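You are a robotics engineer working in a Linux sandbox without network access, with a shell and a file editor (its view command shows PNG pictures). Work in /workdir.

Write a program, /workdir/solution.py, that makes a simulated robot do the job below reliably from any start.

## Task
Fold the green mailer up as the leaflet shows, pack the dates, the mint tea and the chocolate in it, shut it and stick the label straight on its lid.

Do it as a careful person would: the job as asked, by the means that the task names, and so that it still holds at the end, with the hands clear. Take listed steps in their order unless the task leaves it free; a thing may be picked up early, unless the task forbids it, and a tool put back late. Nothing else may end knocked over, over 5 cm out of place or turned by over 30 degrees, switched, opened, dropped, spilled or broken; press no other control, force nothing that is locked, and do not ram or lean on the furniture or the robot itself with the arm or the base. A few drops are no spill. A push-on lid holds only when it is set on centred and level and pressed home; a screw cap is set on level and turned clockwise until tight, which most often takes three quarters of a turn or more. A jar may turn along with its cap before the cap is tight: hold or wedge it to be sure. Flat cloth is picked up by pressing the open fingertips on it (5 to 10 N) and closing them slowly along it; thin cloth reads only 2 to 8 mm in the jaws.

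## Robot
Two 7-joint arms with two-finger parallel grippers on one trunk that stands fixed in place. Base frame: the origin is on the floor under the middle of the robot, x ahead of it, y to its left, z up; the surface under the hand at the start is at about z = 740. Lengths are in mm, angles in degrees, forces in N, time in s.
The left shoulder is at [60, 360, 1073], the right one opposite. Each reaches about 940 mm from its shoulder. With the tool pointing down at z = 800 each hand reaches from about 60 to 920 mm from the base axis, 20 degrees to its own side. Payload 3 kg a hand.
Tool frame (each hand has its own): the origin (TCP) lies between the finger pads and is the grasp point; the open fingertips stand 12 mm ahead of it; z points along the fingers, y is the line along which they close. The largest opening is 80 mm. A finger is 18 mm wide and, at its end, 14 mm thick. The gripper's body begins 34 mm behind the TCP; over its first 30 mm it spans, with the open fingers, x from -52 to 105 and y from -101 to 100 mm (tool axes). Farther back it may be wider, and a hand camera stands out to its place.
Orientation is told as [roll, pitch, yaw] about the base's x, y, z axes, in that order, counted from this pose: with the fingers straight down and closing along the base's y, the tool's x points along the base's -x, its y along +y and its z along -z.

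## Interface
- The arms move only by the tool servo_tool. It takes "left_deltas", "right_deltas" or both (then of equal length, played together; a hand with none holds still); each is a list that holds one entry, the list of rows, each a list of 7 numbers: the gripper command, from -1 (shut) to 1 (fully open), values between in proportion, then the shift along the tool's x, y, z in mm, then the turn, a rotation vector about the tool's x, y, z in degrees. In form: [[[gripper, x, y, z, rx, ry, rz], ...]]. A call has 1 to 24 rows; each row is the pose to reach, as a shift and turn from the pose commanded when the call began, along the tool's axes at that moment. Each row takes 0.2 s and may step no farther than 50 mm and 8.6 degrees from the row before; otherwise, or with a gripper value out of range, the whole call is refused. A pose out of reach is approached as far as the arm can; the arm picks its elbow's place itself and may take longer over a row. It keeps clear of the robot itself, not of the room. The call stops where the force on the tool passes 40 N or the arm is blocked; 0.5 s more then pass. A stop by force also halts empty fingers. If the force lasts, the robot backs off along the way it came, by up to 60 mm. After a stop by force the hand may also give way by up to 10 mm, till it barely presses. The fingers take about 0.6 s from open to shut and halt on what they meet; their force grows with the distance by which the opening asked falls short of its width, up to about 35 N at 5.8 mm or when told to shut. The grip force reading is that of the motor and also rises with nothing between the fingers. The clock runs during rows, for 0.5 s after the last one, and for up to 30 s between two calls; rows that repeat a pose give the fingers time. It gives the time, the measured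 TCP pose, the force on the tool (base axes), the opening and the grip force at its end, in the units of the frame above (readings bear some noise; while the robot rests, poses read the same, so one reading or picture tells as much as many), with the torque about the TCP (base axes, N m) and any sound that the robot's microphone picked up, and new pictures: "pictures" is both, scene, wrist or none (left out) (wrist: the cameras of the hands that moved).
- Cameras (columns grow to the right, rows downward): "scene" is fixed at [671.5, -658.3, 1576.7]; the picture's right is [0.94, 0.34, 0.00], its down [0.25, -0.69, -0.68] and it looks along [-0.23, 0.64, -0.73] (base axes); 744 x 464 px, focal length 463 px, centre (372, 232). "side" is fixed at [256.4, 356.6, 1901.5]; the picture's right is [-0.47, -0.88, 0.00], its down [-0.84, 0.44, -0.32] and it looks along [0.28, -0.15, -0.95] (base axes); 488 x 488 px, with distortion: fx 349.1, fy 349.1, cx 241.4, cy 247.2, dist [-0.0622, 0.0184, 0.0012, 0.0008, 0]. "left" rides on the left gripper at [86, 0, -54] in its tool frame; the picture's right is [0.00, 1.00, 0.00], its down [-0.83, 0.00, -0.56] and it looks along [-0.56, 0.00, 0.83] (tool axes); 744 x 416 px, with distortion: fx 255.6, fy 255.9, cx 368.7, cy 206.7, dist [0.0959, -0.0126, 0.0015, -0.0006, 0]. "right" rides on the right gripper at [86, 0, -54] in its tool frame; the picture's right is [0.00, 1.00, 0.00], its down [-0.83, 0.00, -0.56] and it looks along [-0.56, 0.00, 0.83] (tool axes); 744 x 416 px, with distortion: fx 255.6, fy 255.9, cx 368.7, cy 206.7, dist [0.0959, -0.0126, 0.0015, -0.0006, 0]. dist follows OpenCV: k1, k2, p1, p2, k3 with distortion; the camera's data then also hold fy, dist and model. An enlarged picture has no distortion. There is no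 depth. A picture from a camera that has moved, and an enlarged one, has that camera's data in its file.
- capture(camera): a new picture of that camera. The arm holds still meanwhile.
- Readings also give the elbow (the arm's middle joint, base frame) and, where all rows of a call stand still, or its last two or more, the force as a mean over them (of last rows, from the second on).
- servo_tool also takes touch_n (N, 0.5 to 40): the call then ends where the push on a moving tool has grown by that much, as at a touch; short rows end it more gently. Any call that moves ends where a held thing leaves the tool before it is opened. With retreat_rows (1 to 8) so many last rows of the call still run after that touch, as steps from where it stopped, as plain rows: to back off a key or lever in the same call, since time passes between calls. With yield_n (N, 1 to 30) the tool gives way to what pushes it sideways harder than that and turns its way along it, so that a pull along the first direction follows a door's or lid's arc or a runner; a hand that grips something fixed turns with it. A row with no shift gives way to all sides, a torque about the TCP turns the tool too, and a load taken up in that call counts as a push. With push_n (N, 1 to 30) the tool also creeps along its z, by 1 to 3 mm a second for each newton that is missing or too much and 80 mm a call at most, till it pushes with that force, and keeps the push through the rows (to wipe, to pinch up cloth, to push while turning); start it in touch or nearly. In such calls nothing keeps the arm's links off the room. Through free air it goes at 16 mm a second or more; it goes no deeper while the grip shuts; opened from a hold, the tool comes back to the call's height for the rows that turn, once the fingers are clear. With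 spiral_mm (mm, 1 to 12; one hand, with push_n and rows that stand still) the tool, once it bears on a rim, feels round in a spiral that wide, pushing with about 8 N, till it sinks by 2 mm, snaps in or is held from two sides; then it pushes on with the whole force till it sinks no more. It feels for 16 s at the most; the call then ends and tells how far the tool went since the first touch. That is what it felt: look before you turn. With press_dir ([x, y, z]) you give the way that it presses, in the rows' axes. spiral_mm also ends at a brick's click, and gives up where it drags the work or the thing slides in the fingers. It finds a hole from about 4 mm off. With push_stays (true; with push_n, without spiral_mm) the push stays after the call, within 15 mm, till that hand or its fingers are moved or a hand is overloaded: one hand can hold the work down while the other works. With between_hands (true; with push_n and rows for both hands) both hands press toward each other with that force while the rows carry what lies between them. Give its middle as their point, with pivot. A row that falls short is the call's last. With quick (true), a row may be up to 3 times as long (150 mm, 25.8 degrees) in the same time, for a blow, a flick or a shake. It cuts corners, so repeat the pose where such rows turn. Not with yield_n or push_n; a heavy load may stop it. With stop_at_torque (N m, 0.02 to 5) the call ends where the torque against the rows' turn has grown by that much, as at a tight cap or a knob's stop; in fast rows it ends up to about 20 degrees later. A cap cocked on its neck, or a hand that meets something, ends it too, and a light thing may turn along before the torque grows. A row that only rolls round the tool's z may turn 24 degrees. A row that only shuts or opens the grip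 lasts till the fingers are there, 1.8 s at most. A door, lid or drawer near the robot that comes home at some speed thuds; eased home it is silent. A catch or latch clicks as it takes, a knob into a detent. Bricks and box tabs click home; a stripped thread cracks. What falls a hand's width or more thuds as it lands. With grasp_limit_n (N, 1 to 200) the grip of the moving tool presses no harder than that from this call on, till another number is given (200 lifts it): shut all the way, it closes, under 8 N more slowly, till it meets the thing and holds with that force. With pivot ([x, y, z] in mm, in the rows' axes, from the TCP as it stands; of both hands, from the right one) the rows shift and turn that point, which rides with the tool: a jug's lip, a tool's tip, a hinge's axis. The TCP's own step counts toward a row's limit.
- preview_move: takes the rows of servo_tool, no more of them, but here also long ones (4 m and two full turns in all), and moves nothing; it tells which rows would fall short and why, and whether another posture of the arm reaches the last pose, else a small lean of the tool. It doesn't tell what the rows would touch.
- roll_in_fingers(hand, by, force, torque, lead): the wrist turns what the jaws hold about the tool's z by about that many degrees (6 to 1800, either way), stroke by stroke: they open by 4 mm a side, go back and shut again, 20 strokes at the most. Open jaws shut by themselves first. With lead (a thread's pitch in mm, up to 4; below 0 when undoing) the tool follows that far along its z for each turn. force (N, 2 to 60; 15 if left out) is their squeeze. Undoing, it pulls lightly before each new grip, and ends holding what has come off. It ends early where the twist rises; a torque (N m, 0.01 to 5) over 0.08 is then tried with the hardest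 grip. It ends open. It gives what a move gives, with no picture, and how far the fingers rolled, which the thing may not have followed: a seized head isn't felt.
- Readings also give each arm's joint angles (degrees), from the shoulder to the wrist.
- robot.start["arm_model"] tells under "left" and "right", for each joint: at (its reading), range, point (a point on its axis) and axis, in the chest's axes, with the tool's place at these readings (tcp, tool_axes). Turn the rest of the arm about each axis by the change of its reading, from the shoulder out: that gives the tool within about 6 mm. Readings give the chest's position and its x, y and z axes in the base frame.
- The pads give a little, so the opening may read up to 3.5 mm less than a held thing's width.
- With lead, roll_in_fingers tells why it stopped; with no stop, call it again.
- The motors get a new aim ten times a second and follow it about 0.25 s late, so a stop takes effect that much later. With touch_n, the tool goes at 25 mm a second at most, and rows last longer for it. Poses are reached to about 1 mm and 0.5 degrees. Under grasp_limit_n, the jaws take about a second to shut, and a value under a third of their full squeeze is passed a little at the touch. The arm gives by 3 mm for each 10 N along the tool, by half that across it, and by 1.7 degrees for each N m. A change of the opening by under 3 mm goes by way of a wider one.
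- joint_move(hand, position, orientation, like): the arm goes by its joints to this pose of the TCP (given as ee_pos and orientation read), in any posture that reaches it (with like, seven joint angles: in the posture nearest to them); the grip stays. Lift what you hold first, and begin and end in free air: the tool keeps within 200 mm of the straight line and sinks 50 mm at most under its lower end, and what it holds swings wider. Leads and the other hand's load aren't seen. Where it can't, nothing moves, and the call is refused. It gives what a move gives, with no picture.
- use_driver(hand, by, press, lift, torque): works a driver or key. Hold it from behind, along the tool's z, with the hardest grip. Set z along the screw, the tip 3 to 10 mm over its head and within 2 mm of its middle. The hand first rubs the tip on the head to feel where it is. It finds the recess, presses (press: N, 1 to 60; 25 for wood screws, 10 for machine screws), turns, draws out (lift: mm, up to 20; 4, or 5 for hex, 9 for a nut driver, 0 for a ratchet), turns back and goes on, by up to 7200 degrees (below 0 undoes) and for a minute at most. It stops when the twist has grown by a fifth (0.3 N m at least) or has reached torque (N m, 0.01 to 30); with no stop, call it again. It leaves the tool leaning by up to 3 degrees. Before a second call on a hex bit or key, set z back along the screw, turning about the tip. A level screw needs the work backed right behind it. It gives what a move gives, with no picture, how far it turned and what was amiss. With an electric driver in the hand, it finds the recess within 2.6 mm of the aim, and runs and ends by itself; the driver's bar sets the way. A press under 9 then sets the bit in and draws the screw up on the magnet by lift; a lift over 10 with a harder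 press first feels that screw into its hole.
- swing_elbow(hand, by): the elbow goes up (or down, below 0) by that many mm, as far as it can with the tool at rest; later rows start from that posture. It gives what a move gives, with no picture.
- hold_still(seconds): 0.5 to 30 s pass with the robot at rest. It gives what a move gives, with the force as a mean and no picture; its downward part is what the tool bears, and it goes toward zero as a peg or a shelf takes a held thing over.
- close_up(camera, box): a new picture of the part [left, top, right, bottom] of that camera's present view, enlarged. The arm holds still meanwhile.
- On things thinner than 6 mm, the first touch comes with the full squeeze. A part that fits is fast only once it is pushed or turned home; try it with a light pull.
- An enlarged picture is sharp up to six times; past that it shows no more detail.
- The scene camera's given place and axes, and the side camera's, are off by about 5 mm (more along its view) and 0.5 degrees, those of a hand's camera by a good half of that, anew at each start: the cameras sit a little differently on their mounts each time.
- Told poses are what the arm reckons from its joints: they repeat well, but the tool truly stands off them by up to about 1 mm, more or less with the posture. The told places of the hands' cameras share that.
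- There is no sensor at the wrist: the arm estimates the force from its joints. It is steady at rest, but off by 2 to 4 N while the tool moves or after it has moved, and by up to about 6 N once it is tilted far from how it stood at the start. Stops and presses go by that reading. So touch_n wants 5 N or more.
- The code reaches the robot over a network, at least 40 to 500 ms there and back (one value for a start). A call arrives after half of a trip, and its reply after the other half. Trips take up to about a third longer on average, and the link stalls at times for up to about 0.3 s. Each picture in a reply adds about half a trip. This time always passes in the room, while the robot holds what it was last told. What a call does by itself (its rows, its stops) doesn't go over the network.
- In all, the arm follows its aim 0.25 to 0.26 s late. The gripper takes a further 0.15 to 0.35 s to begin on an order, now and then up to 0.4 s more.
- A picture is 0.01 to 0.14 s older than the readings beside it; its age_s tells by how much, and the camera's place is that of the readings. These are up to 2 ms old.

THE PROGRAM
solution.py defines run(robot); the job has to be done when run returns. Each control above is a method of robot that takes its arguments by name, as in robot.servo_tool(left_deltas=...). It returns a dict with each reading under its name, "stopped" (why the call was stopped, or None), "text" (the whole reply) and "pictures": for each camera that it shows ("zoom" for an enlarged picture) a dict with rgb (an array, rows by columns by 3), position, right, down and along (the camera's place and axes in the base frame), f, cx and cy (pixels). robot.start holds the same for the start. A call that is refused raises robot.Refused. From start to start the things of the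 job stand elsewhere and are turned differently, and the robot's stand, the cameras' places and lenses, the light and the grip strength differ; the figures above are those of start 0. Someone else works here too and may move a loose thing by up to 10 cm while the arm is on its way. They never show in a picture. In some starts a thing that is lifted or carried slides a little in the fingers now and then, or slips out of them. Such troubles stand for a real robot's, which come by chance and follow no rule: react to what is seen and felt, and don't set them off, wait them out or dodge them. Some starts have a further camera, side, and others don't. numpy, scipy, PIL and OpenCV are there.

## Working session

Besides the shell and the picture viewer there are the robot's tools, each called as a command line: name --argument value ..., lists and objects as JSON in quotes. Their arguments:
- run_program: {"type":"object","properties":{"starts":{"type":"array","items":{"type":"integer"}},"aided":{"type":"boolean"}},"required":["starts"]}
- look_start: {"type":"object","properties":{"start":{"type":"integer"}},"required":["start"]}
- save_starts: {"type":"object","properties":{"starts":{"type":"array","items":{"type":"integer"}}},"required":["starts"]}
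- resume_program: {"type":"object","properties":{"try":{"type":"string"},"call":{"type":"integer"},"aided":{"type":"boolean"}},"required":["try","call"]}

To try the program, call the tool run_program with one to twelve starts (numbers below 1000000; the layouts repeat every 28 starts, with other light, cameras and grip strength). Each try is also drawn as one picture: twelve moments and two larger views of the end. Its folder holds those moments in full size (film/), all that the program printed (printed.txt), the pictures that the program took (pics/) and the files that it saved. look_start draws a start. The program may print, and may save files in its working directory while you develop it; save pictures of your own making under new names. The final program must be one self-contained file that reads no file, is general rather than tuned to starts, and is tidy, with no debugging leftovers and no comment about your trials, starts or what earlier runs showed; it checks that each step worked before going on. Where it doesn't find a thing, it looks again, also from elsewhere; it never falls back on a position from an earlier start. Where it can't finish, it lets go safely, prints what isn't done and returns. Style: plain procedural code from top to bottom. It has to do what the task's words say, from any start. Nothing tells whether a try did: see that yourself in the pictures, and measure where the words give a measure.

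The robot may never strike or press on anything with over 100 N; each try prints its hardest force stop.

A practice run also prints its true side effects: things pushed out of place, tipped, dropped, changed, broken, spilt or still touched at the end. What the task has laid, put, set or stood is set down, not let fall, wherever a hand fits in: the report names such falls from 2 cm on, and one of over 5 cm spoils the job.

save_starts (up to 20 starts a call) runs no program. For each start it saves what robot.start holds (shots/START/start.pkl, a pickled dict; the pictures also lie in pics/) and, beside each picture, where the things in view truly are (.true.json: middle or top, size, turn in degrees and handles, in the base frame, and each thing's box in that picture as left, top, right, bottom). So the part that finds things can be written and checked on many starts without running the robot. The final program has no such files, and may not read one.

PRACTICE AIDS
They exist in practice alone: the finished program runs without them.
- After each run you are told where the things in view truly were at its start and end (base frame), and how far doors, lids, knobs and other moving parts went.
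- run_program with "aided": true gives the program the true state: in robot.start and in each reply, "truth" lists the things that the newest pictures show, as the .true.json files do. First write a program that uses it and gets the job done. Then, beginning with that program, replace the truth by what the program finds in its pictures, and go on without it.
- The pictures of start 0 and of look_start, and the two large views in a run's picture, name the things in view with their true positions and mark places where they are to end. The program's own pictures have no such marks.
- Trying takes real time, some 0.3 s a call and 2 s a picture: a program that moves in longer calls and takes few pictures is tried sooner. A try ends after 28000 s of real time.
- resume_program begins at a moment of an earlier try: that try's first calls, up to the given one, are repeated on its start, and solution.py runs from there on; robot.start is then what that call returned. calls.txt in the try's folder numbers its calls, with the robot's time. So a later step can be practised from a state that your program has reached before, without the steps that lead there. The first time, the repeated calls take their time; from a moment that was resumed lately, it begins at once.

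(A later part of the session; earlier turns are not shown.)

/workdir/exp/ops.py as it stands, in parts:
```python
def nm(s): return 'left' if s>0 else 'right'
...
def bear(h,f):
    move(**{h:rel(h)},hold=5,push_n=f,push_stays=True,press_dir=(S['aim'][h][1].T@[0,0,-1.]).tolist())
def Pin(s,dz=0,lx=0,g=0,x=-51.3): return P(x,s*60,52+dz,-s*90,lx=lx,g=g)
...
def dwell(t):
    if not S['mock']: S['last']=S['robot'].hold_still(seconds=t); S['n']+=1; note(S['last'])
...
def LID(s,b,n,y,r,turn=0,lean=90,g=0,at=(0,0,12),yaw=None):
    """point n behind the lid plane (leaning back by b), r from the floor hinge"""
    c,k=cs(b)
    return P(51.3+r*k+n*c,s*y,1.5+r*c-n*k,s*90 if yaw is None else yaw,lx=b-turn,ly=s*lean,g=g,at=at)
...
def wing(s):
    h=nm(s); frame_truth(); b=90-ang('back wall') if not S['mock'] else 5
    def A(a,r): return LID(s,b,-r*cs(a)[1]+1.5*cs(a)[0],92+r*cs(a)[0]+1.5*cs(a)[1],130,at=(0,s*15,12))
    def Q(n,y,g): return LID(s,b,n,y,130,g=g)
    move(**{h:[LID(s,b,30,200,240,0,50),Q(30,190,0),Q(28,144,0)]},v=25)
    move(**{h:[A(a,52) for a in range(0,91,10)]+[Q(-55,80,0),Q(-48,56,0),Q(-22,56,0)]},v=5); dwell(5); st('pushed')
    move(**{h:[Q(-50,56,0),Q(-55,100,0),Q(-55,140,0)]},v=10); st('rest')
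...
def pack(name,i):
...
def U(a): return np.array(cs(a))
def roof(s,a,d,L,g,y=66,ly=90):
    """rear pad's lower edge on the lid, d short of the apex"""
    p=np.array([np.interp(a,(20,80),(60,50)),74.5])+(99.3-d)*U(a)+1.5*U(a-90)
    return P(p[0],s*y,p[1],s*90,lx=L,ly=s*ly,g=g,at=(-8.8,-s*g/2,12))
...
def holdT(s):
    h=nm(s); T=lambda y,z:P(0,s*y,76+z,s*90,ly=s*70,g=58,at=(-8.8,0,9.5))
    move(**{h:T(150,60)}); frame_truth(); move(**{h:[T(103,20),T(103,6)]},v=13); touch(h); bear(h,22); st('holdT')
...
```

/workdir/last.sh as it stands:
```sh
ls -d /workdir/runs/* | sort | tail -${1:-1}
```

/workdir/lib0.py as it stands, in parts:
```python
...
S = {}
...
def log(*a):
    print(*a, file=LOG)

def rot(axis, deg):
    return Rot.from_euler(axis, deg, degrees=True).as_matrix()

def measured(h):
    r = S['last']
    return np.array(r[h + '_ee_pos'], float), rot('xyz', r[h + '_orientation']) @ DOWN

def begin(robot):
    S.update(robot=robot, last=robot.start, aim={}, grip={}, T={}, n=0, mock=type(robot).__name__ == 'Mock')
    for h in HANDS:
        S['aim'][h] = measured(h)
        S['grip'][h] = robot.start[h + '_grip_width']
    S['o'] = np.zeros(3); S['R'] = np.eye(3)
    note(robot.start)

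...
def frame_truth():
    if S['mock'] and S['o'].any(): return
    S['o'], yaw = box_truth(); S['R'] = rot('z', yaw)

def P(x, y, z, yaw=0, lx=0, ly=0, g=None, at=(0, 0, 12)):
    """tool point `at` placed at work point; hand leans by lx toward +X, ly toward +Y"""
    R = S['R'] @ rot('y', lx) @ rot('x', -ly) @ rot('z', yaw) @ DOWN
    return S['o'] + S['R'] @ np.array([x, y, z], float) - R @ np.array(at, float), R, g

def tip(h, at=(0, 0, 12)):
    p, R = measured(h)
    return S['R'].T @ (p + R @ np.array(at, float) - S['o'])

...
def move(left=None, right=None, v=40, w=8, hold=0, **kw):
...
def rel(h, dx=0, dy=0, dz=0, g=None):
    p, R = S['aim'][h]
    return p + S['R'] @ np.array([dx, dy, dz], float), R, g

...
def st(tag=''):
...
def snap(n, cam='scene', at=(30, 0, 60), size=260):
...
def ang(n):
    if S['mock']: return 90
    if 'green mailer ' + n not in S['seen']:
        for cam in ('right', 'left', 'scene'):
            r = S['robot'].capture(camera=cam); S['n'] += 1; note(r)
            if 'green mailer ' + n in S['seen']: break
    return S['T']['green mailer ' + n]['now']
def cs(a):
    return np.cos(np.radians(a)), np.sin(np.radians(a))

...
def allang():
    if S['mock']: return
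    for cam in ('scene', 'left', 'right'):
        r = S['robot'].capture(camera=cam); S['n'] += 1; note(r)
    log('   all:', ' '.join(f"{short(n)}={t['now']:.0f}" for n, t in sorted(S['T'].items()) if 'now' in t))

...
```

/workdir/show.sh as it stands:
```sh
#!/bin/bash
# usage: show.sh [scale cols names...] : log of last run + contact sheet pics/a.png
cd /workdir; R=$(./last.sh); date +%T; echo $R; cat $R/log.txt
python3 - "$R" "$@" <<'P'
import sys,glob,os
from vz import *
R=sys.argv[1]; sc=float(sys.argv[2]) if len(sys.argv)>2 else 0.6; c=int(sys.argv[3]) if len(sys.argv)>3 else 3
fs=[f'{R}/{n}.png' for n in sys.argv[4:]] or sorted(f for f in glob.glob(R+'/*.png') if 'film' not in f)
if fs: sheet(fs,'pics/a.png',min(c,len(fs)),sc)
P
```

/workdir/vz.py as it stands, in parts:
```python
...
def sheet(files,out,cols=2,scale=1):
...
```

```bash
cd /workdir && ./show.sh 0.7 4
```

```text
15:42:17
/workdir/runs/051_start5
[6] holdT t=778 L[1.5,162.9,180.0] F[2,1,-1] g52 R[0.9,-96.7,84.0] F[-3,-6,22] g58 box[0,0,1] y-90 t0 BW=83 FW=88 LLW=95 LOW=89 LWT=87 L=-58 RBE=90 RFE=90 RIW=91 RLW=89 ROW=90 RWT=88
[9] in t=789 L[137.3,65.2,127.7] F[2,2,0] g80 R[1.3,-96.6,83.9] F[1,-4,22] g58 RIW=90 RWT=90 TF=100
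[10] 60 t=792 L[80.5,65.6,180.7] F[2,1,0] g80 L=-19
[11] 90 t=795 L[20.9,65.3,182.0] F[4,2,1] g80 R[1.4,-96.4,83.8] F[3,-8,21] g58 L=13 RIW=88 RLW=90 RWT=91
[12] 128 t=798 L[-23.4,65.5,122.7] F[1,0,4] g80 R[1.7,-96.7,83.8] F[2,-4,21] g58 BW=91 LIW=93 L=37 RIW=85 RWT=95
[13] 133 t=800 L[-12.6,65.8,117.1] F[-3,3,4] g53 box[0,0,1] y-89 t0 L=43 TF=115
[14] 153 t=804 L[-20.3,65.6,98.4] F[3,2,6] g57 box[-1,0,1] y-89 t0 LFE=89 L=57
   ! 17 stopped in row 4 (left hand): the held thing left the tool; the commanded pose is now the measured one
[18] 170 t=809 L[-32.1,65.5,96.4] F[6,0,7] g55 box[-2,0,1] y-89 t0 LLW=92 L=75 RLW=95
[19] free t=811 L[-33.8,64.9,95.3] F[2,2,1] g54 R[-0.4,-136.6,136.0] F[1,-3,-2] g58 box[-3,0,1] y-89 t0 LBE=90 L=77 RLW=90 TF=100
[23] taken t=823 R[-38.4,-20.8,71.9] F[2,-4,4] g0 box[-2,0,1] y-88 t0 L=92
[25] pressed t=830 L[-33.8,164.7,184.7] F[-1,0,2] g54 R[-38.4,-20.7,71.1] F[-1,-5,12] g0
   all: BW=91 FW=88 LBE=90 LFE=89 LIW=93 LLW=92 LOW=90 LWT=86 L=92 RBE=90 RFE=89 RIW=85 RLW=90 ROW=90 RWT=95 TF=100
[31] up t=841 R[-38.2,-21.3,137.1] F[1,-4,-1] g0 L=68 TF=105
   all: BW=91 FW=88 LBE=90 LFE=89 LIW=93 LLW=92 LOW=90 LWT=86 L=68 RBE=90 RFE=89 RIW=85 RLW=90 ROW=90 RWT=95 TF=105
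```

View /workdir/pics/a.png

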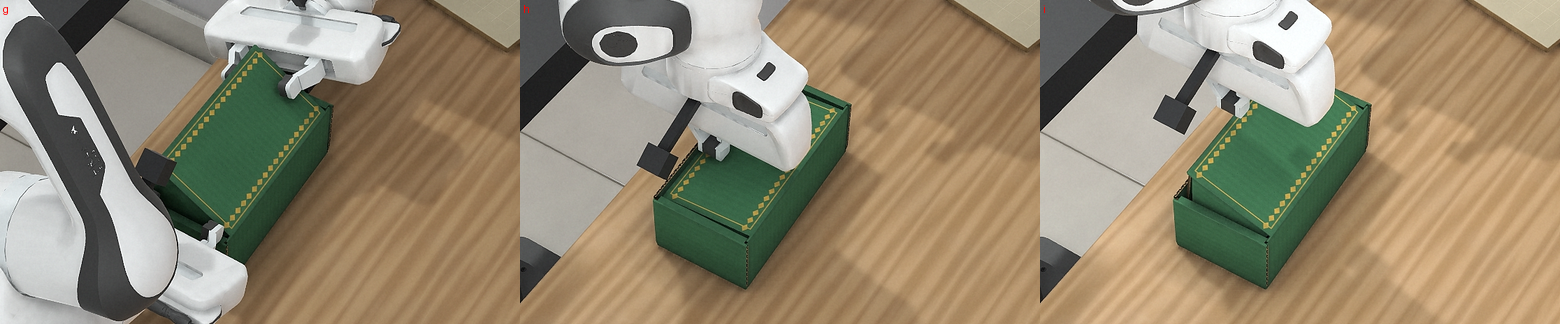

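```bash
cd /workdir
cat >> exp/ops.py <<'E'
def carry(s,x,y,yaw):
    h=nm(s); z=tip(h)[2]-52
    move(**{h:Pin(s,z+20,3)},v=8); S['o']=np.array([x,y,740.]); S['R']=rot('z',yaw)
    move(**{h:Pin(s,z+20,3)},v=13,w=4); move(**{h:Pin(s,z+4)},v=2.5); bear(h,18); st('carried')
def tuck(s):
    h=nm(s); frame_truth(); b=90-ang('back wall') if not S['mock'] else 5
    def T(a,y,g): return LID(s,b,-42*cs(a)[1],y,172.3+42*cs(a)[0],a,g=g)
    move(**{h:[P(0,s*190,200,0,g=50),T(0,150,50),T(0,62,50)]},v=25); move(**{h:T(0,62,0)},hold=3); st('pinch')
    move(**{h:[T(a,62,0) for a in range(6,103,6)]}); dwell(2); st('100')
    move(**{h:[T(a,62,0) for a in range(96,59,-6)]}); move(**{h:T(60,62,40)},hold=3); move(**{h:T(60,130,40)},v=13); st('rest')
def lid_back(s):
    h=nm(s); frame_truth()
    def C(a,n=63.5,y=70):
        p=np.array([60,74])+57*U(a)+n*U(a+90)
        return P(p[0],s*y,p[1],s*90,lx=-a,ly=s*90,g=0,at=(-8.8,0,12))
    move(**{h:[C(83,78,130),C(83,78)]},v=13)
    for aa in ((83,70,60,50,40),(30,20,10,0,-10)): move(**{h:[C(a) for a in aa]},v=6); st('back')
    dwell(4); st('held'); snap('lb')
    move(**{h:[C(a) for a in (0,10,20,30)]+[C(30,80),C(30,80,140)]},v=10); st('rest')
def close(s):
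    h=nm(s); k=nm(-s); frame_truth(); I=np.interp
    def C(a,y=72,dz=0):
        p=np.array([I(a,(20,80),(60,50)),74.5+dz])+78*U(a)+I(a,(10,30,80,105),(13,17,17,11))*U(a-90)
        return P(p[0],s*y,p[1],s*90,lx=I(a,(25,100),(0,75)),ly=s*90,g=0)
    move(**{h:[P(20,s*160,200,0,g=0),C(10,140,100),C(10,125)]},v=25)
    move(**{h:[C(a) for a in range(10,111,10)]},v=10); st('up')
    move(**{h:roof(s,105,20,75,54)},v=5); st('spread'); snap('f')
    V=((108,20,50),(111,22,29),(116,30,17),(122,38,7),(128,46,-3),(133,50,-7),(140,51,-12),(147,52,-16),(153,52,-18))
    for v in (V[:2],V[2:4],V[4:6],V[6:]): move(**{h:[roof(s,a,d,L,54) for a,d,L in v]},v=3,w=5); st(str(v[-1][0]))
    snap('g')
    if ang('lid')<50: return
    move(**{h:[roof(s,a,d,L,54,ly=l) for a,d,L,l in ((158,46,-14,88),(164,40,-6,85),(170,38,0,82))]},v=2); st('170')
    move(**{k:[rel(k,dz=15),rel(k,dz=60,dy=-s*40)]},v=13); st('free')
    move(**{k:[P(-40,-s*100,160,0,g=0),P(-40,-s*60,160,s*90,g=0),P(-38,-s*20,115,s*90)]},v=25); move(**{k:P(-38,-s*20,84,s*90)},v=3); st('taken')
    move(**{h:[rel(h,dz=20),rel(h,dz=90,dy=s*100)]},v=20)
    move(**{k:rel(k)},hold=20,push_n=14); st('pressed'); allang(); snap('h')
    dwell(6); move(**{k:rel(k,dz=20)},v=1); move(**{k:rel(k,dz=60)}); st('up'); dwell(10); allang(); snap('i')
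E
cat > exp/e29.py <<'E'
def run(robot):
    begin(robot); frame_truth(); S['grip']['left']=0
    carry(1,460,70,0); move(right=[rel('right',dz=70),P(0,-200,220,0,g=0)]); wing(-1); holdT(-1)
    move(left=rel('left',g=40),hold=3); move(left=[rel('left',dz=40),rel('left',dz=70,dx=-20),P(-70,200,160,-90),P(-40,220,200,0)],v=20); st('off')
    tuck(1); wing(1); lid_back(1); allang(); move(left=P(0,200,200,0))
    for i,n in enumerate(('dates','chocolate','mint tea')): pack(n,i)
    close(1)
E
cat lib0.py exp/ops.py exp/e29.py > solution.py; python3 mock.py 039:52
```

```text
1 line [444, 407]  arms(10.3, 'blk', 'body', 2) {'l': [-28, 7, 41, 158, -12, 20, -66]}
2 line [444, 408]  arms(-37.3, 'l6', 'l6', 9) {'l': [-8, 13, 37, 151, -17, 23, -46]}
3 line [444, 408]  arms(-35.3, 'l6', 'l6', 0) {'l': [0, 15, 29, 151, -25, 17, -38]}
4 line [444, 408, 236]  arms(-25.9, 'l6', 'l7', 5) {'l': [1, 15, 28, 151, -24, 17, -39]}
5 line [444]  arms(-25.4, 'l6', 'l7', 0) {'r': [5, -7, 25, 142, 4, 44, 27]}
35 line [447, 367]  limit(4, 'left', 'j7') {'l': [-29, 43, 10, 98, -18, 54, -201]}
54 line [447, 367]  limit(3, 'left', 'j7') {'l': [-25, 32, 10, 120, -11, 28, -201]}
calls 80 time 246/workdir/solution.py:116: UserWarning: Gimbal lock detected. Setting third angle to zero since it is not possible to uniquely determine all angles.
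  r = S['last'] = S['robot'].servo_tool(**args, **kw); S['n'] += 1
```

```bash
cd /workdir && sed -i "s/    carry(1,460,70,0); move(right=\[rel('right',dz=70),P(0,-200,220,0,g=0)\]); wing/    move(right=[rel('right',dz=60,dx=-30),P(-30,-380,220,0,g=0)]); carry(1,460,70,0); wing/" exp/e29.py; cat lib0.py exp/ops.py exp/e29.py > solution.py; python3 -W ignore mock.py 039:52
```

```text
1 line [444]  arms(13.7, 'l6', 'plug', 2) {'r': [4, -14, 21, 149, 7, 44, 20]}
35 line [447, 367]  limit(4, 'left', 'j7') {'l': [-29, 43, 10, 98, -18, 54, -201]}
54 line [447, 367]  limit(3, 'left', 'j7') {'l': [-25, 32, 10, 120, -11, 28, -201]}
calls 80 time 246
```

resume_program --try "039_start5" --call 169 --aided true

```text
start 5: the program ran to its end; ended at 677 s after 84 calls; force stops 1, the hardest at 40 N; side effects: parcel flap is still touched; parcel right side is still touched; parcel right roll is still touched; picture: runs/052_start5/film.png
truly, at the start (base frame, mm): green mailer middle [445.0, 16.0, 741.0], turned -88.0 degrees; dates middle [592.0, 603.0, 757.0], turned -13.0 degrees; green mailer inside top [449.0, 16.0, 743.0], turned -88.0 degrees; mint tea middle [573.0, 520.0, 757.0], turned -13.0 degrees; chocolate middle [553.0, 438.0, 757.0], turned -13.0 degrees; label middle [482.0, -319.0, 815.0], turned -104.0 degrees; green mailer back wall middle [533.0, 19.0, 741.0], turned to -0.0 degrees (shut 90.0, open 0.0); green mailer lid middle [619.0, 22.0, 741.0], turned to -0.0 degrees (shut 90.0, open 0.0); green mailer right back ear middle [535.0, -104.0, 741.0], turned to 0.0 degrees (shut 90.0, open 0.0); green mailer right lid wing middle [622.0, -97.0, 741.0], turned to 0.0 degrees (shut 90.0, open 0.0); green mailer left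 back ear middle [527.0, 142.0, 741.0], turned to 0.0 degrees (shut 90.0, open 0.0); green mailer right outer wall middle [449.0, -124.0, 741.0], turned to -0.0 degrees (shut 90.0, open 0.0); green mailer left lid wing middle [614.0, 141.0, 741.0], turned to 0.0 degrees (shut 90.0, open 0.0); green mailer front wall middle [357.0, 13.0, 741.0], turned to -0.0 degrees (shut 90.0, open 0.0); green mailer left outer wall middle [440.0, 156.0, 741.0], turned to -0.0 degrees (shut 90.0, open 0.0); green mailer tuck flap middle [702.0, 25.0, 741.0], turned to -0.0 degrees (shut 90.0, open 0.0)
truly, at the end (base frame, mm): green mailer middle [383.0, -2.0, 741.0], turned -38.0 degrees; dates middle [386.0, 0.0, 751.0], turned 141.0 degrees; green mailer inside top [385.0, 1.0, 743.0], turned -38.0 degrees; mint tea middle [573.0, 521.0, 757.0], turned -13.0 degrees; chocolate middle [387.0, -1.0, 767.0], turned 141.0 degrees; label middle [482.0, -320.0, 815.0], turned -104.0 degrees; green mailer right wall top middle [461.0, -64.0, 814.0], turned to 94.2 degrees (shut 90.0, open 0.0); green mailer right back ear middle [479.0, -42.0, 776.0], turned to 89.8 degrees (shut 90.0, open 0.0); green mailer right inner wall middle [458.0, -62.0, 778.0], turned to 85.2 degrees (shut 90.0, open 0.0); green mailer right outer wall middle [464.0, -66.0, 778.0], turned to 90.3 degrees (shut 90.0, open 0.0); green mailer tuck flap middle [463.0, 100.0, 807.0], turned to 135.2 degrees (shut 90.0, open 0.0); green mailer left lid wing middle [378.0, 136.0, 821.0], turned to 95.3 degrees (shut 90.0, open 0.0); green mailer right front ear middle [443.0, -87.0, 777.0], turned to 89.8 degrees (shut 90.0, open 0.0); green mailer right lid wing middle [522.0, 23.0, 821.0], turned to 86.6 degrees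 (shut 90.0, open 0.0); green mailer lid middle [443.0, 74.0, 796.0], turned to -113.2 degrees (shut 90.0, open 0.0); green mailer back wall middle [414.0, 38.0, 778.0], turned to 91.0 degrees (shut 90.0, open 0.0)
truly, parts that move: green mailer back wall turns from 90 (shut) to 0 (open) degrees: -0 at the start, -0 to 91 on the way, 91 at the end; green mailer lid turns from 90 (shut) to 0 (open) degrees: -0 at the start, -113.2 to 3 on the way, -113.2 at the end; green mailer right back ear turns from 90 (shut) to 0 (open) degrees: 0 at the start, 0 to 90.3 on the way, 89.8 at the end; green mailer right lid wing turns from 90 (shut) to 0 (open) degrees: 0 at the start, 0 to 157.2 on the way, 86.6 at the end; green mailer left back ear turns from 90 (shut) to 0 (open) degrees: 0 at the start, 0 to 89.5 on the way, 89.4 at the end; green mailer right outer wall turns from 90 (shut) to 0 (open) degrees: -0 at the start, -0 to 90.3 on the way, 90.3 at the end; green mailer left lid wing turns from 90 (shut) to 0 (open) degrees: 0 at the start, -14.9 to 162.2 on the way, 95.3 at the end; green mailer front wall turns from 90 (shut) to 0 (open) degrees: -0 at the start, -0 to 90.9 on the way, 89 at the end
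```

```bash
cd /workdir && ./show.sh 0.6 4 lb f g i
```

```text
15:57:14
/workdir/runs/052_start5
[5] carried t=442 L[-52.5,61.0,51.5] F[-3,3,17] g3 R[-16.1,-250.9,220.4] F[0,-3,1] g0 box[-1,1,1] y-90 t0 BW=85 FW=91 LBE=89 LFE=90 LIW=90 LLW=4 LOW=90 LWT=89 RFE=90
[10] pushed t=463 L[-51.0,60.0,51.5] F[0,2,17] g3 R[41.8,-55.6,133.4] F[1,-8,-2] g0 box[1,0,1] y-90 t0 BW=83 L=-4 RBE=89 RLW=157 ROW=89 RWT=89
[11] rest t=466 R[9.3,-140.1,136.8] F[2,-7,-2] g0 L=-1 RIW=90 RLW=92
[15] holdT t=474 R[1.0,-96.8,84.5] F[-1,-7,23] g58
[18] off t=483 L[-40.5,220.4,193.9] F[1,1,0] g40 RWT=90
[21] pinch t=493 L[74.7,62.6,208.2] F[1,2,1] g3 LLW=2 RIW=89
[23] 100 t=500 L[29.6,62.2,168.0] F[0,4,21] g3 LLW=-15 L=3 TF=102
[26] rest t=507 L[36.6,130.8,191.8] F[1,0,1] g40 LLW=2 L=2 RWT=91
[30] pushed t=527 L[42.7,55.8,127.4] F[-2,1,2] g0 box[1,0,1] y-90 t0 BW=84 LLW=162 L=-6 RIW=86 RWT=93
[31] rest t=531 L[10.1,140.2,130.4] F[0,0,1] g0 LLW=95 L=-1
[33] back t=539 L[55.7,69.3,161.7] F[-3,1,6] g0 R[1.3,-95.8,83.9] F[3,-2,21] g58 box[4,0,1] y-92 t0 L=-43 TF=56
[34] back t=543 L[129.8,69.7,131.1] F[5,2,9] g0 box[3,0,1] y-92 t0 LLW=93 L=-100
[35] held t=548 L[129.2,69.6,130.4] F[4,3,6] g0 box[2,0,1] y-91 t0 L=-101 RIW=85 RWT=94
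[38] rest t=553 L[63.8,140.4,172.7] F[2,0,-1] g0 R[0.9,-96.3,83.8] F[2,-6,24] g58 LLW=94 L=-61
   all: BW=85 FW=90 LBE=89 LFE=90 LIW=90 LLW=94 LOW=89 LWT=89 L=-61 RBE=89 RFE=90 RIW=85 RLW=92 ROW=90 RWT=95 TF=56
[46] grip t=574 L[-0.8,46.1,2.2] F[-2,1,12] g42 R[641.6,14.6,75.0] F[4,3,21] g58
[49] in t=585 L[2.5,42.9,31.2] F[0,2,2] g43 R[0.5,-96.4,84.0] F[1,-5,23] g58
    dates [ 3. -3. 26.] 89.0 14 [743.0, 788.0] True
[53] out t=592 L[1.8,43.8,174.1] F[1,0,-1] g50 FW=89
    dates [ 3. -1. 11.] 89.0 0 [743.0, 759.0] True
[56] grip t=604 L[0.5,44.7,0.6] F[-3,-1,10] g42 R[472.0,15.3,75.0] F[5,4,21] g58 box[379,-5,-8] y-91 t0
[59] in t=614 L[2.5,42.8,31.4] F[2,1,0] g42 R[2.1,-95.4,84.0] F[1,-5,21] g58 box[0,0,1] y-92 t0
    chocolate [ 3. -2. 34.] 88.0 5 [761.0, 788.0] True
[63] out t=621 L[1.5,42.7,174.0] F[2,1,0] g49
    chocolate [ 3. -1. 27.] 88.0 0 [759.0, 775.0] True
   ! 66 stopped in row 1 (left hand): the force on the tool passed its limit at 40 N (the readings are from after the 
[66] grip t=630 L[1.4,45.2,-0.1] F[0,0,1] g50 R[556.0,14.2,75.3] F[4,4,1] g58
[69] in t=641 L[3.4,43.3,40.6] F[0,2,4] g0 R[2.0,-95.1,84.3] F[1,-5,2] g58
    mint tea [ 94. 455.  17.] -13.0 0 [749.0, 765.0] True
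[73] out t=648 L[3.2,43.8,179.6] F[1,-2,-3] g6
    mint tea [ 94. 455.  17.] -13.0 0 [749.0, 765.0] True
[77] up t=663 L[34.0,72.4,151.4] F[3,1,0] g0 box[-46,-21,20] y-64 t10 BW=86 L=-34 RLW=90 TF=55
[78] spread t=665 L[32.2,66.8,179.9] F[2,2,0] g54 box[-50,-41,1] y-56 t0 L=-41 RLW=86
[80] 111 t=669 L[4.4,67.1,168.4] F[3,1,3] g54 box[-52,-44,1] y-54 t0 BW=88 L=-37 TF=92
[81] 122 t=672 L[-6.1,68.1,140.2] F[4,2,6] g53 R[2.2,-96.2,84.5] F[2,-8,1] g58 box[-60,-60,1] y-45 t0 BW=91 L=-67 TF=128
[82] 133 t=674 L[-9.8,69.1,117.0] F[2,6,2] g54 box[-69,-69,1] y-41 t0 LLW=96 L=-93 ROW=90 TF=136
[83] 153 t=677 L[-19.7,67.1,96.7] F[1,4,4] g53 box[-77,-75,1] y-38 t0 L=-113 TF=135Traceback (most recent call last):
  File "<stdin>", line 5, in <module>
  File "/workdir/vz.py", line 22, in sheet
    ims=[Image.open(f).convert('RGB') for f in files]
         ~~~~~~~~~~^^^
    fp = builtins.open(filename, "rb")
FileNotFoundError: [Errno 2] No such file or directory: '/workdir/runs/052_start5/i.png'
```

View /workdir/pics/a.png

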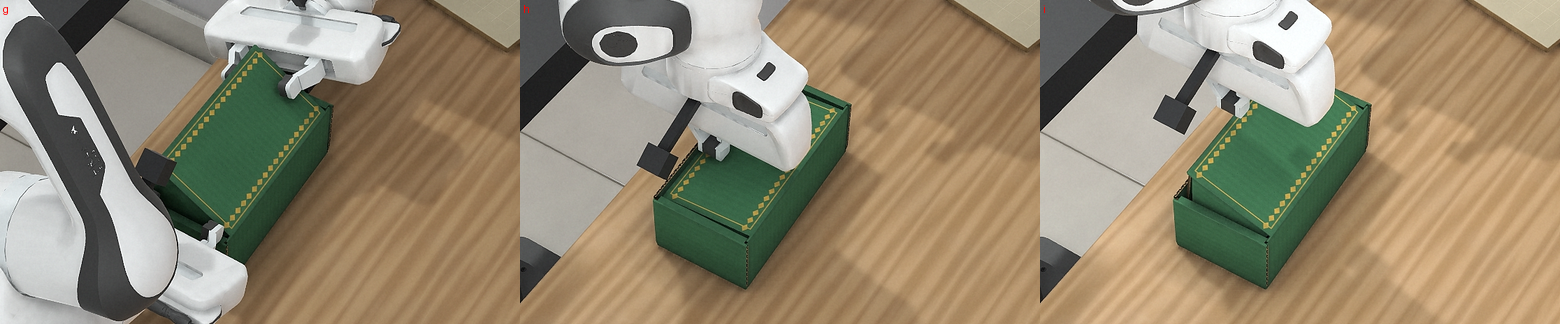

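```bash
cd /workdir
cat >> exp/ops.py <<'E'
def sync(h):
    move(**{h:rel(h)}); S['aim'][h]=measured(h)
E
sed -i "s/rel(k,dz=60,dy=-s\*40)\]},v=13); st('free')/rel(k,dz=60,dy=-s*40)]},v=13); sync(k); st('free')/" exp/ops.py
cat > exp/e30.py <<'E'
def run(robot):
    begin(robot); frame_truth(); allang(); move(left=P(0,200,200,0)); print(S['last']['text']); print(S['last'].keys())
    for i,n in enumerate(('dates','chocolate','mint tea')): pack(n,i)
    close(1)
E
cat lib0.py exp/ops.py exp/e30.py > solution.py
```

```text
(no output)
```

resume_program --try "052_start5" --call 207 --aided true

```text
start 5: the program ran to its end; ended at 733 s after 67 calls; force stops 0; side effects: none; picture: runs/053_start5/film.png
truly, at the start (base frame, mm): green mailer middle [445.0, 16.0, 741.0], turned -88.0 degrees; dates middle [592.0, 603.0, 757.0], turned -13.0 degrees; green mailer inside top [449.0, 16.0, 743.0], turned -88.0 degrees; mint tea middle [573.0, 520.0, 757.0], turned -13.0 degrees; chocolate middle [553.0, 438.0, 757.0], turned -13.0 degrees; label middle [482.0, -319.0, 815.0], turned -104.0 degrees; green mailer back wall middle [533.0, 19.0, 741.0], turned to -0.0 degrees (shut 90.0, open 0.0); green mailer lid middle [619.0, 22.0, 741.0], turned to -0.0 degrees (shut 90.0, open 0.0); green mailer right back ear middle [535.0, -104.0, 741.0], turned to 0.0 degrees (shut 90.0, open 0.0); green mailer right lid wing middle [622.0, -97.0, 741.0], turned to 0.0 degrees (shut 90.0, open 0.0); green mailer left back ear middle [527.0, 142.0, 741.0], turned to 0.0 degrees (shut 90.0, open 0.0); green mailer right outer wall middle [449.0, -124.0, 741.0], turned to -0.0 degrees (shut 90.0, open 0.0); green mailer left lid wing middle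 [614.0, 141.0, 741.0], turned to 0.0 degrees (shut 90.0, open 0.0); green mailer front wall middle [357.0, 13.0, 741.0], turned to -0.0 degrees (shut 90.0, open 0.0); green mailer left outer wall middle [440.0, 156.0, 741.0], turned to -0.0 degrees (shut 90.0, open 0.0); green mailer tuck flap middle [702.0, 25.0, 741.0], turned to -0.0 degrees (shut 90.0, open 0.0)
truly, at the end (base frame, mm): green mailer middle [458.0, 72.0, 741.0], turned -88.0 degrees; dates middle [461.0, 71.0, 751.0], turned 93.0 degrees; green mailer inside top [462.0, 72.0, 743.0], turned -88.0 degrees; mint tea middle [462.0, 68.0, 783.0], turned 92.0 degrees; chocolate middle [462.0, 71.0, 767.0], turned 92.0 degrees; label middle [482.0, -320.0, 815.0], turned -104.0 degrees; green mailer lid middle [458.0, 72.0, 812.0], turned to 91.6 degrees (shut 90.0, open 0.0); green mailer right wall top middle [462.0, -28.0, 814.0], turned to 94.8 degrees (shut 90.0, open 0.0); green mailer front wall middle [406.0, 70.0, 778.0], turned to 89.2 degrees (shut 90.0, open 0.0); green mailer tuck flap middle [409.0, 70.0, 777.0], turned to 88.0 degrees (shut 90.0, open 0.0); green mailer left wall top middle [454.0, 172.0, 815.0], turned to 88.1 degrees (shut 90.0, open 0.0); green mailer right lid wing middle [464.0, -19.0, 785.0], turned to 92.3 degrees (shut 90.0, open 0.0); green mailer right front ear middle [432.0, -29.0, 777.0], turned to 89.5 degrees (shut 90.0, open 0.0); green mailer right inner wall middle [461.0, -24.0, 778.0], turned to 84.7 degrees (shut 90.0, open 0.0); green mailer back wall middle [508.0, 74.0, 778.0], turned to 91.0 degrees (shut 90.0, open 0.0); green mailer right outer wall middle [462.0, -32.0, 778.0], turned to 89.7 degrees (shut 90.0, open 0.0)
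truly, parts that move: green mailer back wall turns from 90 (shut) to 0 (open) degrees: -0 at the start, -0 to 91 on the way, 91 at the end; green mailer lid turns from 90 (shut) to 0 (open) degrees: -0 at the start, -100.8 to 91.7 on the way, 91.6 at the end; green mailer right back ear turns from 90 (shut) to 0 (open) degrees: 0 at the start, 0 to 90.3 on the way, 89.5 at the end; green mailer right lid wing turns from 90 (shut) to 0 (open) degrees: 0 at the start, 0 to 157.2 on the way, 92.3 at the end; green mailer left back ear turns from 90 (shut) to 0 (open) degrees: 0 at the start, 0 to 89.5 on the way, 89.5 at the end; green mailer right outer wall turns from 90 (shut) to 0 (open) degrees: -0 at the start, -0 to 90.3 on the way, 89.7 at the end; green mailer left lid wing turns from 90 (shut) to 0 (open) degrees: 0 at the start, -14.9 to 162.2 on the way, 93.4 at the end; green mailer front wall turns from 90 (shut) to 0 (open) degrees: -0 at the start, -0 to 90.9 on the way, 89.2 at the end
clock: 557.6
left_ee_pos: [467.1, 271.6, 951.9]
left_orientation: [-0.1, 0.1, -1.1]
left_contact_force: [0.3, -0.3, -0.8]
left_ft_torque: [0.17, -0.31, 0.0]
left_grip_width: 0.0
left_grasp_force: 28.0
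left_joint angles: [-45.4, -21.1, 59.6, 150.1, 26.7, 44.3, -8.6]
left_elbow: [58.1, 257.0, 1383.1]
right_ee_pos: [461.8, -37.3, 828.1]
right_orientation: [0.4, 70.8, -89.4]
right_contact_force: [-1.6, -3.6, 22.8]
right_still pressing with: 22
right_ft_torque: [0.1, 0.17, 0.02]
right_grip_width: 57.7
right_grasp_force: 0.1
right_joint angles: [-4.9, 30.1, 27.1, 135.6, 99.7, 53.8, 14.9]
right_elbow: [284.0, -340.9, 1310.1]
left joints allow a turn about the tool's z of: [210.0, -150.0]
chest position: [-0.4, -0.2, 1072.9]
chest axes: [[1.0, 0.0, 0.0004], [0.0, 1.0, 0.0001], [-0.0004, -0.0001, 1.0]]
stops so far: 2, the hardest at 40 N
dict_keys(['stopped', 'text', 'clock', 'left_ee_pos', 'left_orientation', 'left_contact_force', 'left_ft_torque', 'left_grip_width', 'left_grasp_force', 'left_joint angles', 'left_elbow', 'right_ee_pos', 'right_orientation', 'right_contact_force', 'right_still pressing with', 'right_ft_torque', 'right_grip_width', 'right_grasp_force', 'right_joint angles', 'right_elbow', "left joints allow a turn about the tool's z of", 'chest position', 'chest axes', 'stops so far', 'truth', 'pictures'])
```

```bash
cd /workdir && ./show.sh 0.6 4 f g h i | tail -n 19; cat $(./last.sh)/printed.txt
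```

```text
    chocolate [ 4. -1. 27.] 88.0 0 [759.0, 775.0] True
[29] grip t=634 L[0.4,44.9,3.7] F[-1,2,-1] g44 R[556.2,14.6,74.9] F[5,3,22] g58
[32] in t=645 L[3.6,42.7,40.6] F[1,0,0] g44 R[1.4,-95.4,83.9] F[0,-4,23] g58
    mint tea [ 4. -4. 45.] 88.0 0 [777.0, 793.0] True
[36] out t=652 L[3.1,43.3,180.9] F[1,2,-2] g51
    mint tea [ 4. -3. 43.] 88.0 0 [775.0, 791.0] True
[40] up t=667 L[33.8,72.3,152.4] F[2,1,0] g0 box[-6,2,4] y-89 t1 BW=89 L=16 RLW=100 TF=55
[41] spread t=669 L[33.2,66.9,180.3] F[2,2,0] g54 R[0.7,-93.8,83.8] F[0,-2,24] g58 box[-6,2,3] y-88 t1 L=9 RLW=94
[43] 111 t=672 L[4.4,66.2,169.2] F[3,0,3] g54 box[-6,2,1] y-88 t0 L=17 RLW=92 TF=68
[44] 122 t=675 L[-7.5,65.6,140.6] F[-2,0,3] g54 R[0.7,-93.2,83.9] F[0,-2,21] g58 L=31 TF=107
[45] 133 t=678 L[-10.9,66.1,118.6] F[-2,1,4] g54 L=40 TF=124
[46] 153 t=680 L[-19.6,65.6,100.6] F[2,0,14] g54 box[-6,2,1] y-89 t0 L=54
[48] 170 t=683 L[-35.1,65.4,97.3] F[5,3,3] g54 box[-6,2,1] y-88 t0 BW=91 L=73 RLW=105
[50] free t=686 R[-0.6,-135.8,136.8] F[2,-6,1] g58 box[-7,2,1] y-88 t0 L=74 RLW=92 TF=103
[53] taken t=697 L[-36.3,64.8,96.1] F[1,1,0] g54 R[-37.7,-19.8,84.6] F[1,-3,3] g0 L=84 TF=95
[55] pressed t=706 L[-36.3,165.4,186.1] F[2,1,1] g54 R[-37.1,-20.0,72.6] F[-2,-7,14] g0 box[-6,2,1] y-88 t0 FW=89 L=92 TF=88
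   all: BW=91 FW=89 LBE=90 LFE=90 LIW=91 LLW=93 LOW=90 LWT=88 L=92 RBE=90 RFE=90 RIW=85 RLW=92 ROW=90 RWT=95 TF=88
[62] up t=720 R[-37.1,-19.3,149.0] F[3,-4,0] g0
   all: BW=91 FW=89 LBE=90 LFE=90 LIW=91 LLW=93 LOW=89 LWT=88 L=92 RBE=90 RFE=90 RIW=85 RLW=92 ROW=90 RWT=95 TF=88
clock: 557.6
left_ee_pos: [467.1, 271.6, 951.9]
left_orientation: [-0.1, 0.1, -1.1]
left_contact_force: [0.3, -0.3, -0.8]
left_ft_torque: [0.17, -0.31, 0.0]
left_grip_width: 0.0
left_grasp_force: 28.0
left_joint angles: [-45.4, -21.1, 59.6, 150.1, 26.7, 44.3, -8.6]
left_elbow: [58.1, 257.0, 1383.1]
right_ee_pos: [461.8, -37.3, 828.1]
right_orientation: [0.4, 70.8, -89.4]
right_contact_force: [-1.6, -3.6, 22.8]
right_still pressing with: 22
right_ft_torque: [0.1, 0.17, 0.02]
right_grip_width: 57.7
right_grasp_force: 0.1
right_joint angles: [-4.9, 30.1, 27.1, 135.6, 99.7, 53.8, 14.9]
right_elbow: [284.0, -340.9, 1310.1]
left joints allow a turn about the tool's z of: [210.0, -150.0]
chest position: [-0.4, -0.2, 1072.9]
chest axes: [[1.0, 0.0, 0.0004], [0.0, 1.0, 0.0001], [-0.0004, -0.0001, 1.0]]
stops so far: 2, the hardest at 40 N
dict_keys(['stopped', 'text', 'clock', 'left_ee_pos', 'left_orientation', 'left_contact_force', 'left_ft_torque', 'left_grip_width', 'left_grasp_force', 'left_joint angles', 'left_elbow', 'right_ee_pos', 'right_orientation', 'right_contact_force', 'right_still pressing with', 'right_ft_torque', 'right_grip_width', 'right_grasp_force', 'right_joint angles', 'right_elbow', "left joints allow a turn about the tool's z of", 'chest position', 'chest axes', 'stops so far', 'truth', 'pictures'])
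```

View /workdir/pics/a.png

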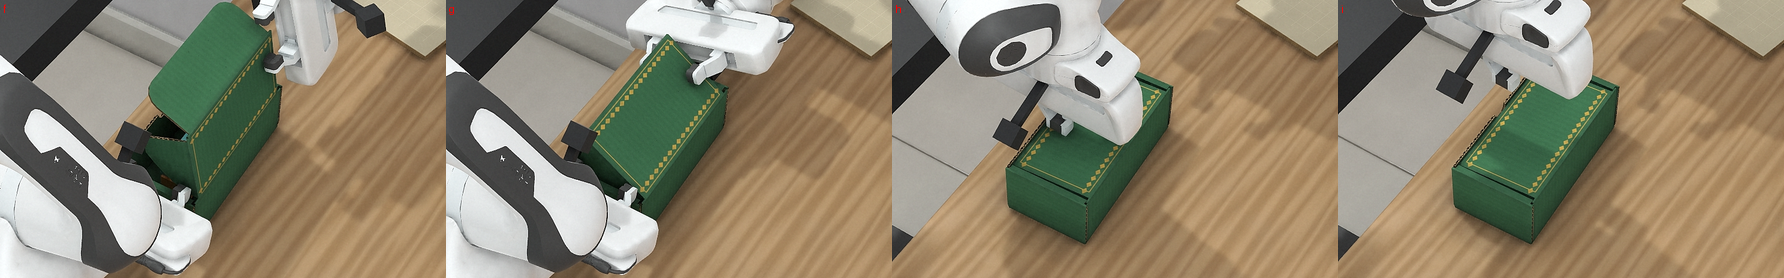

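```bash
cd /workdir
grep -c heard runs/053*/trace.jsonl; ls runs/003*/ runs/004*/ 2>/dev/null | head -40; ls pics
```

```text
0
runs/003_start2/:
L0.json
L0.png
calls.txt
feeder.json
feeder.png
film
film.png
hand.json
hand.png
leaf.json
leaf.png
pics
printed.txt
solution.py

runs/004_start2/:
F0.json
F0.png
F1.json
F1.png
F2.json
F2.png
F3.json
F3.png
L0.json
L0.png
Lz00.json
Lz00.png
Lz01.json
Lz01.png
Lz02.json
Lz02.png
Lz10.json
Lz10.png
Lz11.json
Lz11.png
Lz12.json
Lz12.png
Lz20.json
a.png
blank.png
f.png
lay.png
leaf.png
m0.png
```

```bash
cd /workdir && python3 -c "
from vz import *
sheet(['runs/003_start2/feeder.png']+['runs/004_start2/F%d.png'%i for i in range(4)]+['runs/003_start2/hand.png'],'pics/a.png',3,0.8)"; tail -3 runs/053*/calls.txt
```

```text
272 731.9 s capture
273 732.3 s capture
274 732.7 s close_up
```

View /workdir/pics/a.png

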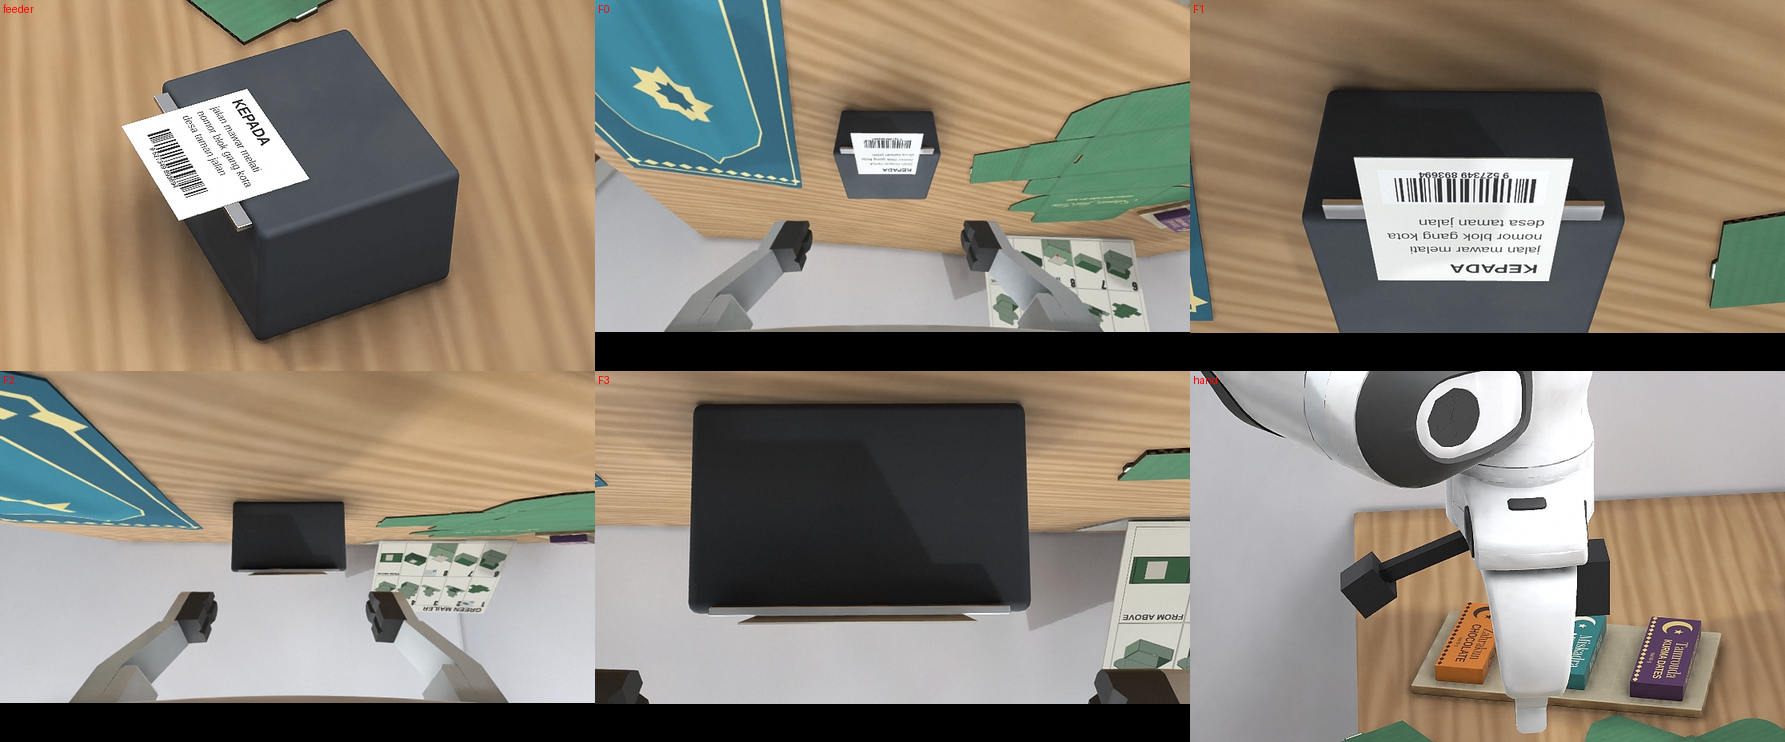

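```bash
cd /workdir && cat > exp/e31.py <<'E'
def lab():
    t=S['T']['label']; log('   label',t['centre'],t['yaw'],t['tilt'],t['foot_top_z'],t['size'],'label' in S['seen'],S['last']['right_joint angles'])
def run(robot):
    begin(robot); allang(); frame_truth(); o,R=S['o'],S['R']; h='right'
    t=S['T']['label']; S['R']=rot('z',t['yaw']+90); S['o']=np.array(t['centre'][:2]+[740.])+S['R']@[-35,-35,0]; S['R']=S['R']@rot('z',45)
    G=lambda x,z,g,l=-60:P(x,0,z,-90,lx=l,g=g)
    move(right=[P(-20,-60,180,-45,ly=-30,g=24),G(-30,130,24),G(-25,78,24)],v=25); move(right=G(15,76,24),v=5); st('in'); snap('a',at=(30,0,75),size=130)
    move(right=G(15,76,0),hold=4); st('pinch'); snap('b',at=(30,0,75),size=130); lab()
    move(right=G(15,90,0),v=2); st('lift'); snap('c',at=(30,0,75),size=130); lab()
    move(right=G(5,130,0),v=3); st('lift'); snap('d',at=(30,0,110),size=130); lab()
    move(right=G(5,170,0),v=5); st('lift'); snap('e',at=(30,0,150),size=130); lab(); snap('f','right')
E
cat lib0.py exp/ops.py exp/e31.py > solution.py; python3 -W ignore mock.py 053:67; cat /tmp/mock/log.txt | grep label
```

```text
2 line [450]  limit(2, 'right', 'j4') {'r': [-8, 7, -8, 168, 130, 57, -84]}
7 line [454]  limit(5, 'right', 'j4') {'r': [-4, -15, -4, 169, 127, 41, -67]}
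calls 7 time 21
   label [482.0, -320.0, 815.0] -104.0 0 [815.0, 816.0] [70.0, 70.0, 0.0] True [-3.8684249773886537, 9.54415769014302, -5.503676890268313, 162.9700756766552, 136.1134781762341, 55.01629165996715, -83.21719763692845]
   label [482.0, -320.0, 815.0] -104.0 0 [815.0, 816.0] [70.0, 70.0, 0.0] True [-3.3493652488625067, 6.083378088380431, -5.651077951288617, 163.89029993676917, 135.29131927001737, 52.9533920485191, -81.35022374250018]
   label [482.0, -320.0, 815.0] -104.0 0 [815.0, 816.0] [70.0, 70.0, 0.0] True [-3.7532069298586044, -4.8574168426766215, -5.401942012463773, 167.40312339190876, 130.92726989276068, 47.186101876014774, -75.20688529113248]
   label [482.0, -320.0, 815.0] -104.0 0 [815.0, 816.0] [70.0, 70.0, 0.0] True [-3.7313340711340683, -14.846212372417684, -3.549491185310874, 169.0548343878636, 126.65358154237114, 41.074324922216604, -66.94108516592846]
```

resume_program --try "053_start5" --call 274 --aided true

```text
start 5: the program ran to its end; ended at 759 s after 17 calls; force stops 0; side effects: parcel label is still touched; picture: runs/054_start5/film.png
truly, at the start (base frame, mm): green mailer middle [445.0, 16.0, 741.0], turned -88.0 degrees; dates middle [592.0, 603.0, 757.0], turned -13.0 degrees; green mailer inside top [449.0, 16.0, 743.0], turned -88.0 degrees; mint tea middle [573.0, 520.0, 757.0], turned -13.0 degrees; chocolate middle [553.0, 438.0, 757.0], turned -13.0 degrees; label middle [482.0, -319.0, 815.0], turned -104.0 degrees; green mailer back wall middle [533.0, 19.0, 741.0], turned to -0.0 degrees (shut 90.0, open 0.0); green mailer lid middle [619.0, 22.0, 741.0], turned to -0.0 degrees (shut 90.0, open 0.0); green mailer right back ear middle [535.0, -104.0, 741.0], turned to 0.0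 degrees (shut 90.0, open 0.0); green mailer right lid wing middle [622.0, -97.0, 741.0], turned to 0.0 degrees (shut 90.0, open 0.0); green mailer left back ear middle [527.0, 142.0, 741.0], turned to 0.0 degrees (shut 90.0, open 0.0); green mailer right outer wall middle [449.0, -124.0, 741.0], turned to -0.0 degrees (shut 90.0, open 0.0); green mailer left lid wing middle [614.0, 141.0, 741.0], turned to 0.0 degrees (shut 90.0, open 0.0); green mailer front wall middle [357.0, 13.0, 741.0], turned to -0.0 degrees (shut 90.0, open 0.0); green mailer left outer wall middle [440.0, 156.0, 741.0], turned to -0.0 degrees (shut 90.0, open 0.0); green mailer tuck flap middle [702.0, 25.0, 741.0], turned to -0.0 degrees (shut 90.0, open 0.0)
truly, at the end (base frame, mm): green mailer middle [458.0, 72.0, 741.0], turned -88.0 degrees; green mailer inside top [462.0, 72.0, 743.0], turned -88.0 degrees; chocolate middle [462.0, 71.0, 767.0], turned 92.0 degrees; label middle [468.0, -330.0, 889.0], turned -102.0 degrees; green mailer left wall top middle [454.0, 172.0, 815.0], turned to 88.1 degrees (shut 90.0, open 0.0); green mailer left outer wall middle [454.0, 175.0, 778.0], turned to 89.6 degrees (shut 90.0, open 0.0); green mailer left lid wing middle [457.0, 162.0, 785.0], turned to 93.4 degrees (shut 90.0, open 0.0); green mailer left inner wall middle [454.0, 168.0, 779.0], turned to 91.3 degrees (shut 90.0, open 0.0); label feeder middle [529.0, -331.0, 777.0], turned -104.0 degrees; green mailer lid middle [458.0, 72.0, 812.0], turned to 91.6 degrees (shut 90.0, open 0.0); green mailer front wall middle [406.0, 70.0, 778.0], turned to 89.2 degrees (shut 90.0, open 0.0); green mailer tuck flap middle [409.0, 70.0, 777.0], turned to 88.0 degrees (shut 90.0, open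 0.0); green mailer back wall middle [508.0, 74.0, 778.0], turned to 91.0 degrees (shut 90.0, open 0.0); prayer mat middle [570.0, -545.0, 742.0], its own corners [[392.0, -427.0, 741.0], [392.0, -666.0, 741.0], [749.0, -669.0, 741.0], [749.0, -421.0, 741.0]], 100% lying open; green mailer right wall top middle [462.0, -28.0, 814.0], turned to 94.8 degrees (shut 90.0, open 0.0); green mailer right lid wing middle [464.0, -19.0, 785.0], turned to 92.3 degrees (shut 90.0, open 0.0)
truly, parts that move: green mailer back wall turns from 90 (shut) to 0 (open) degrees: -0 at the start, -0 to 91 on the way, 91 at the end; green mailer lid turns from 90 (shut) to 0 (open) degrees: -0 at the start, -61.4 to 91.7 on the way, 91.6 at the end; green mailer right back ear turns from 90 (shut) to 0 (open) degrees: 0 at the start, 0 to 89.5 on the way, 89.5 at the end; green mailer right lid wing turns from 90 (shut) to 0 (open) degrees: 0 at the start, 0 to 105.1 on the way, 92.3 at the end; green mailer left back ear turns from 90 (shut) to 0 (open) degrees: 0 at the start, 0 to 89.5 on the way, 89.5 at the end; green mailer right outer wall turns from 90 (shut) to 0 (open) degrees: -0 at the start, -0 to 89.7 on the way, 89.7 at the end; green mailer left lid wing turns from 90 (shut) to 0 (open) degrees: 0 at the start, 0 to 94 on the way, 93.4 at the end; green mailer front wall turns from 90 (shut) to 0 (open) degrees: -0 at the start, -0 to 90.3 on the way, 89.2 at the end
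```

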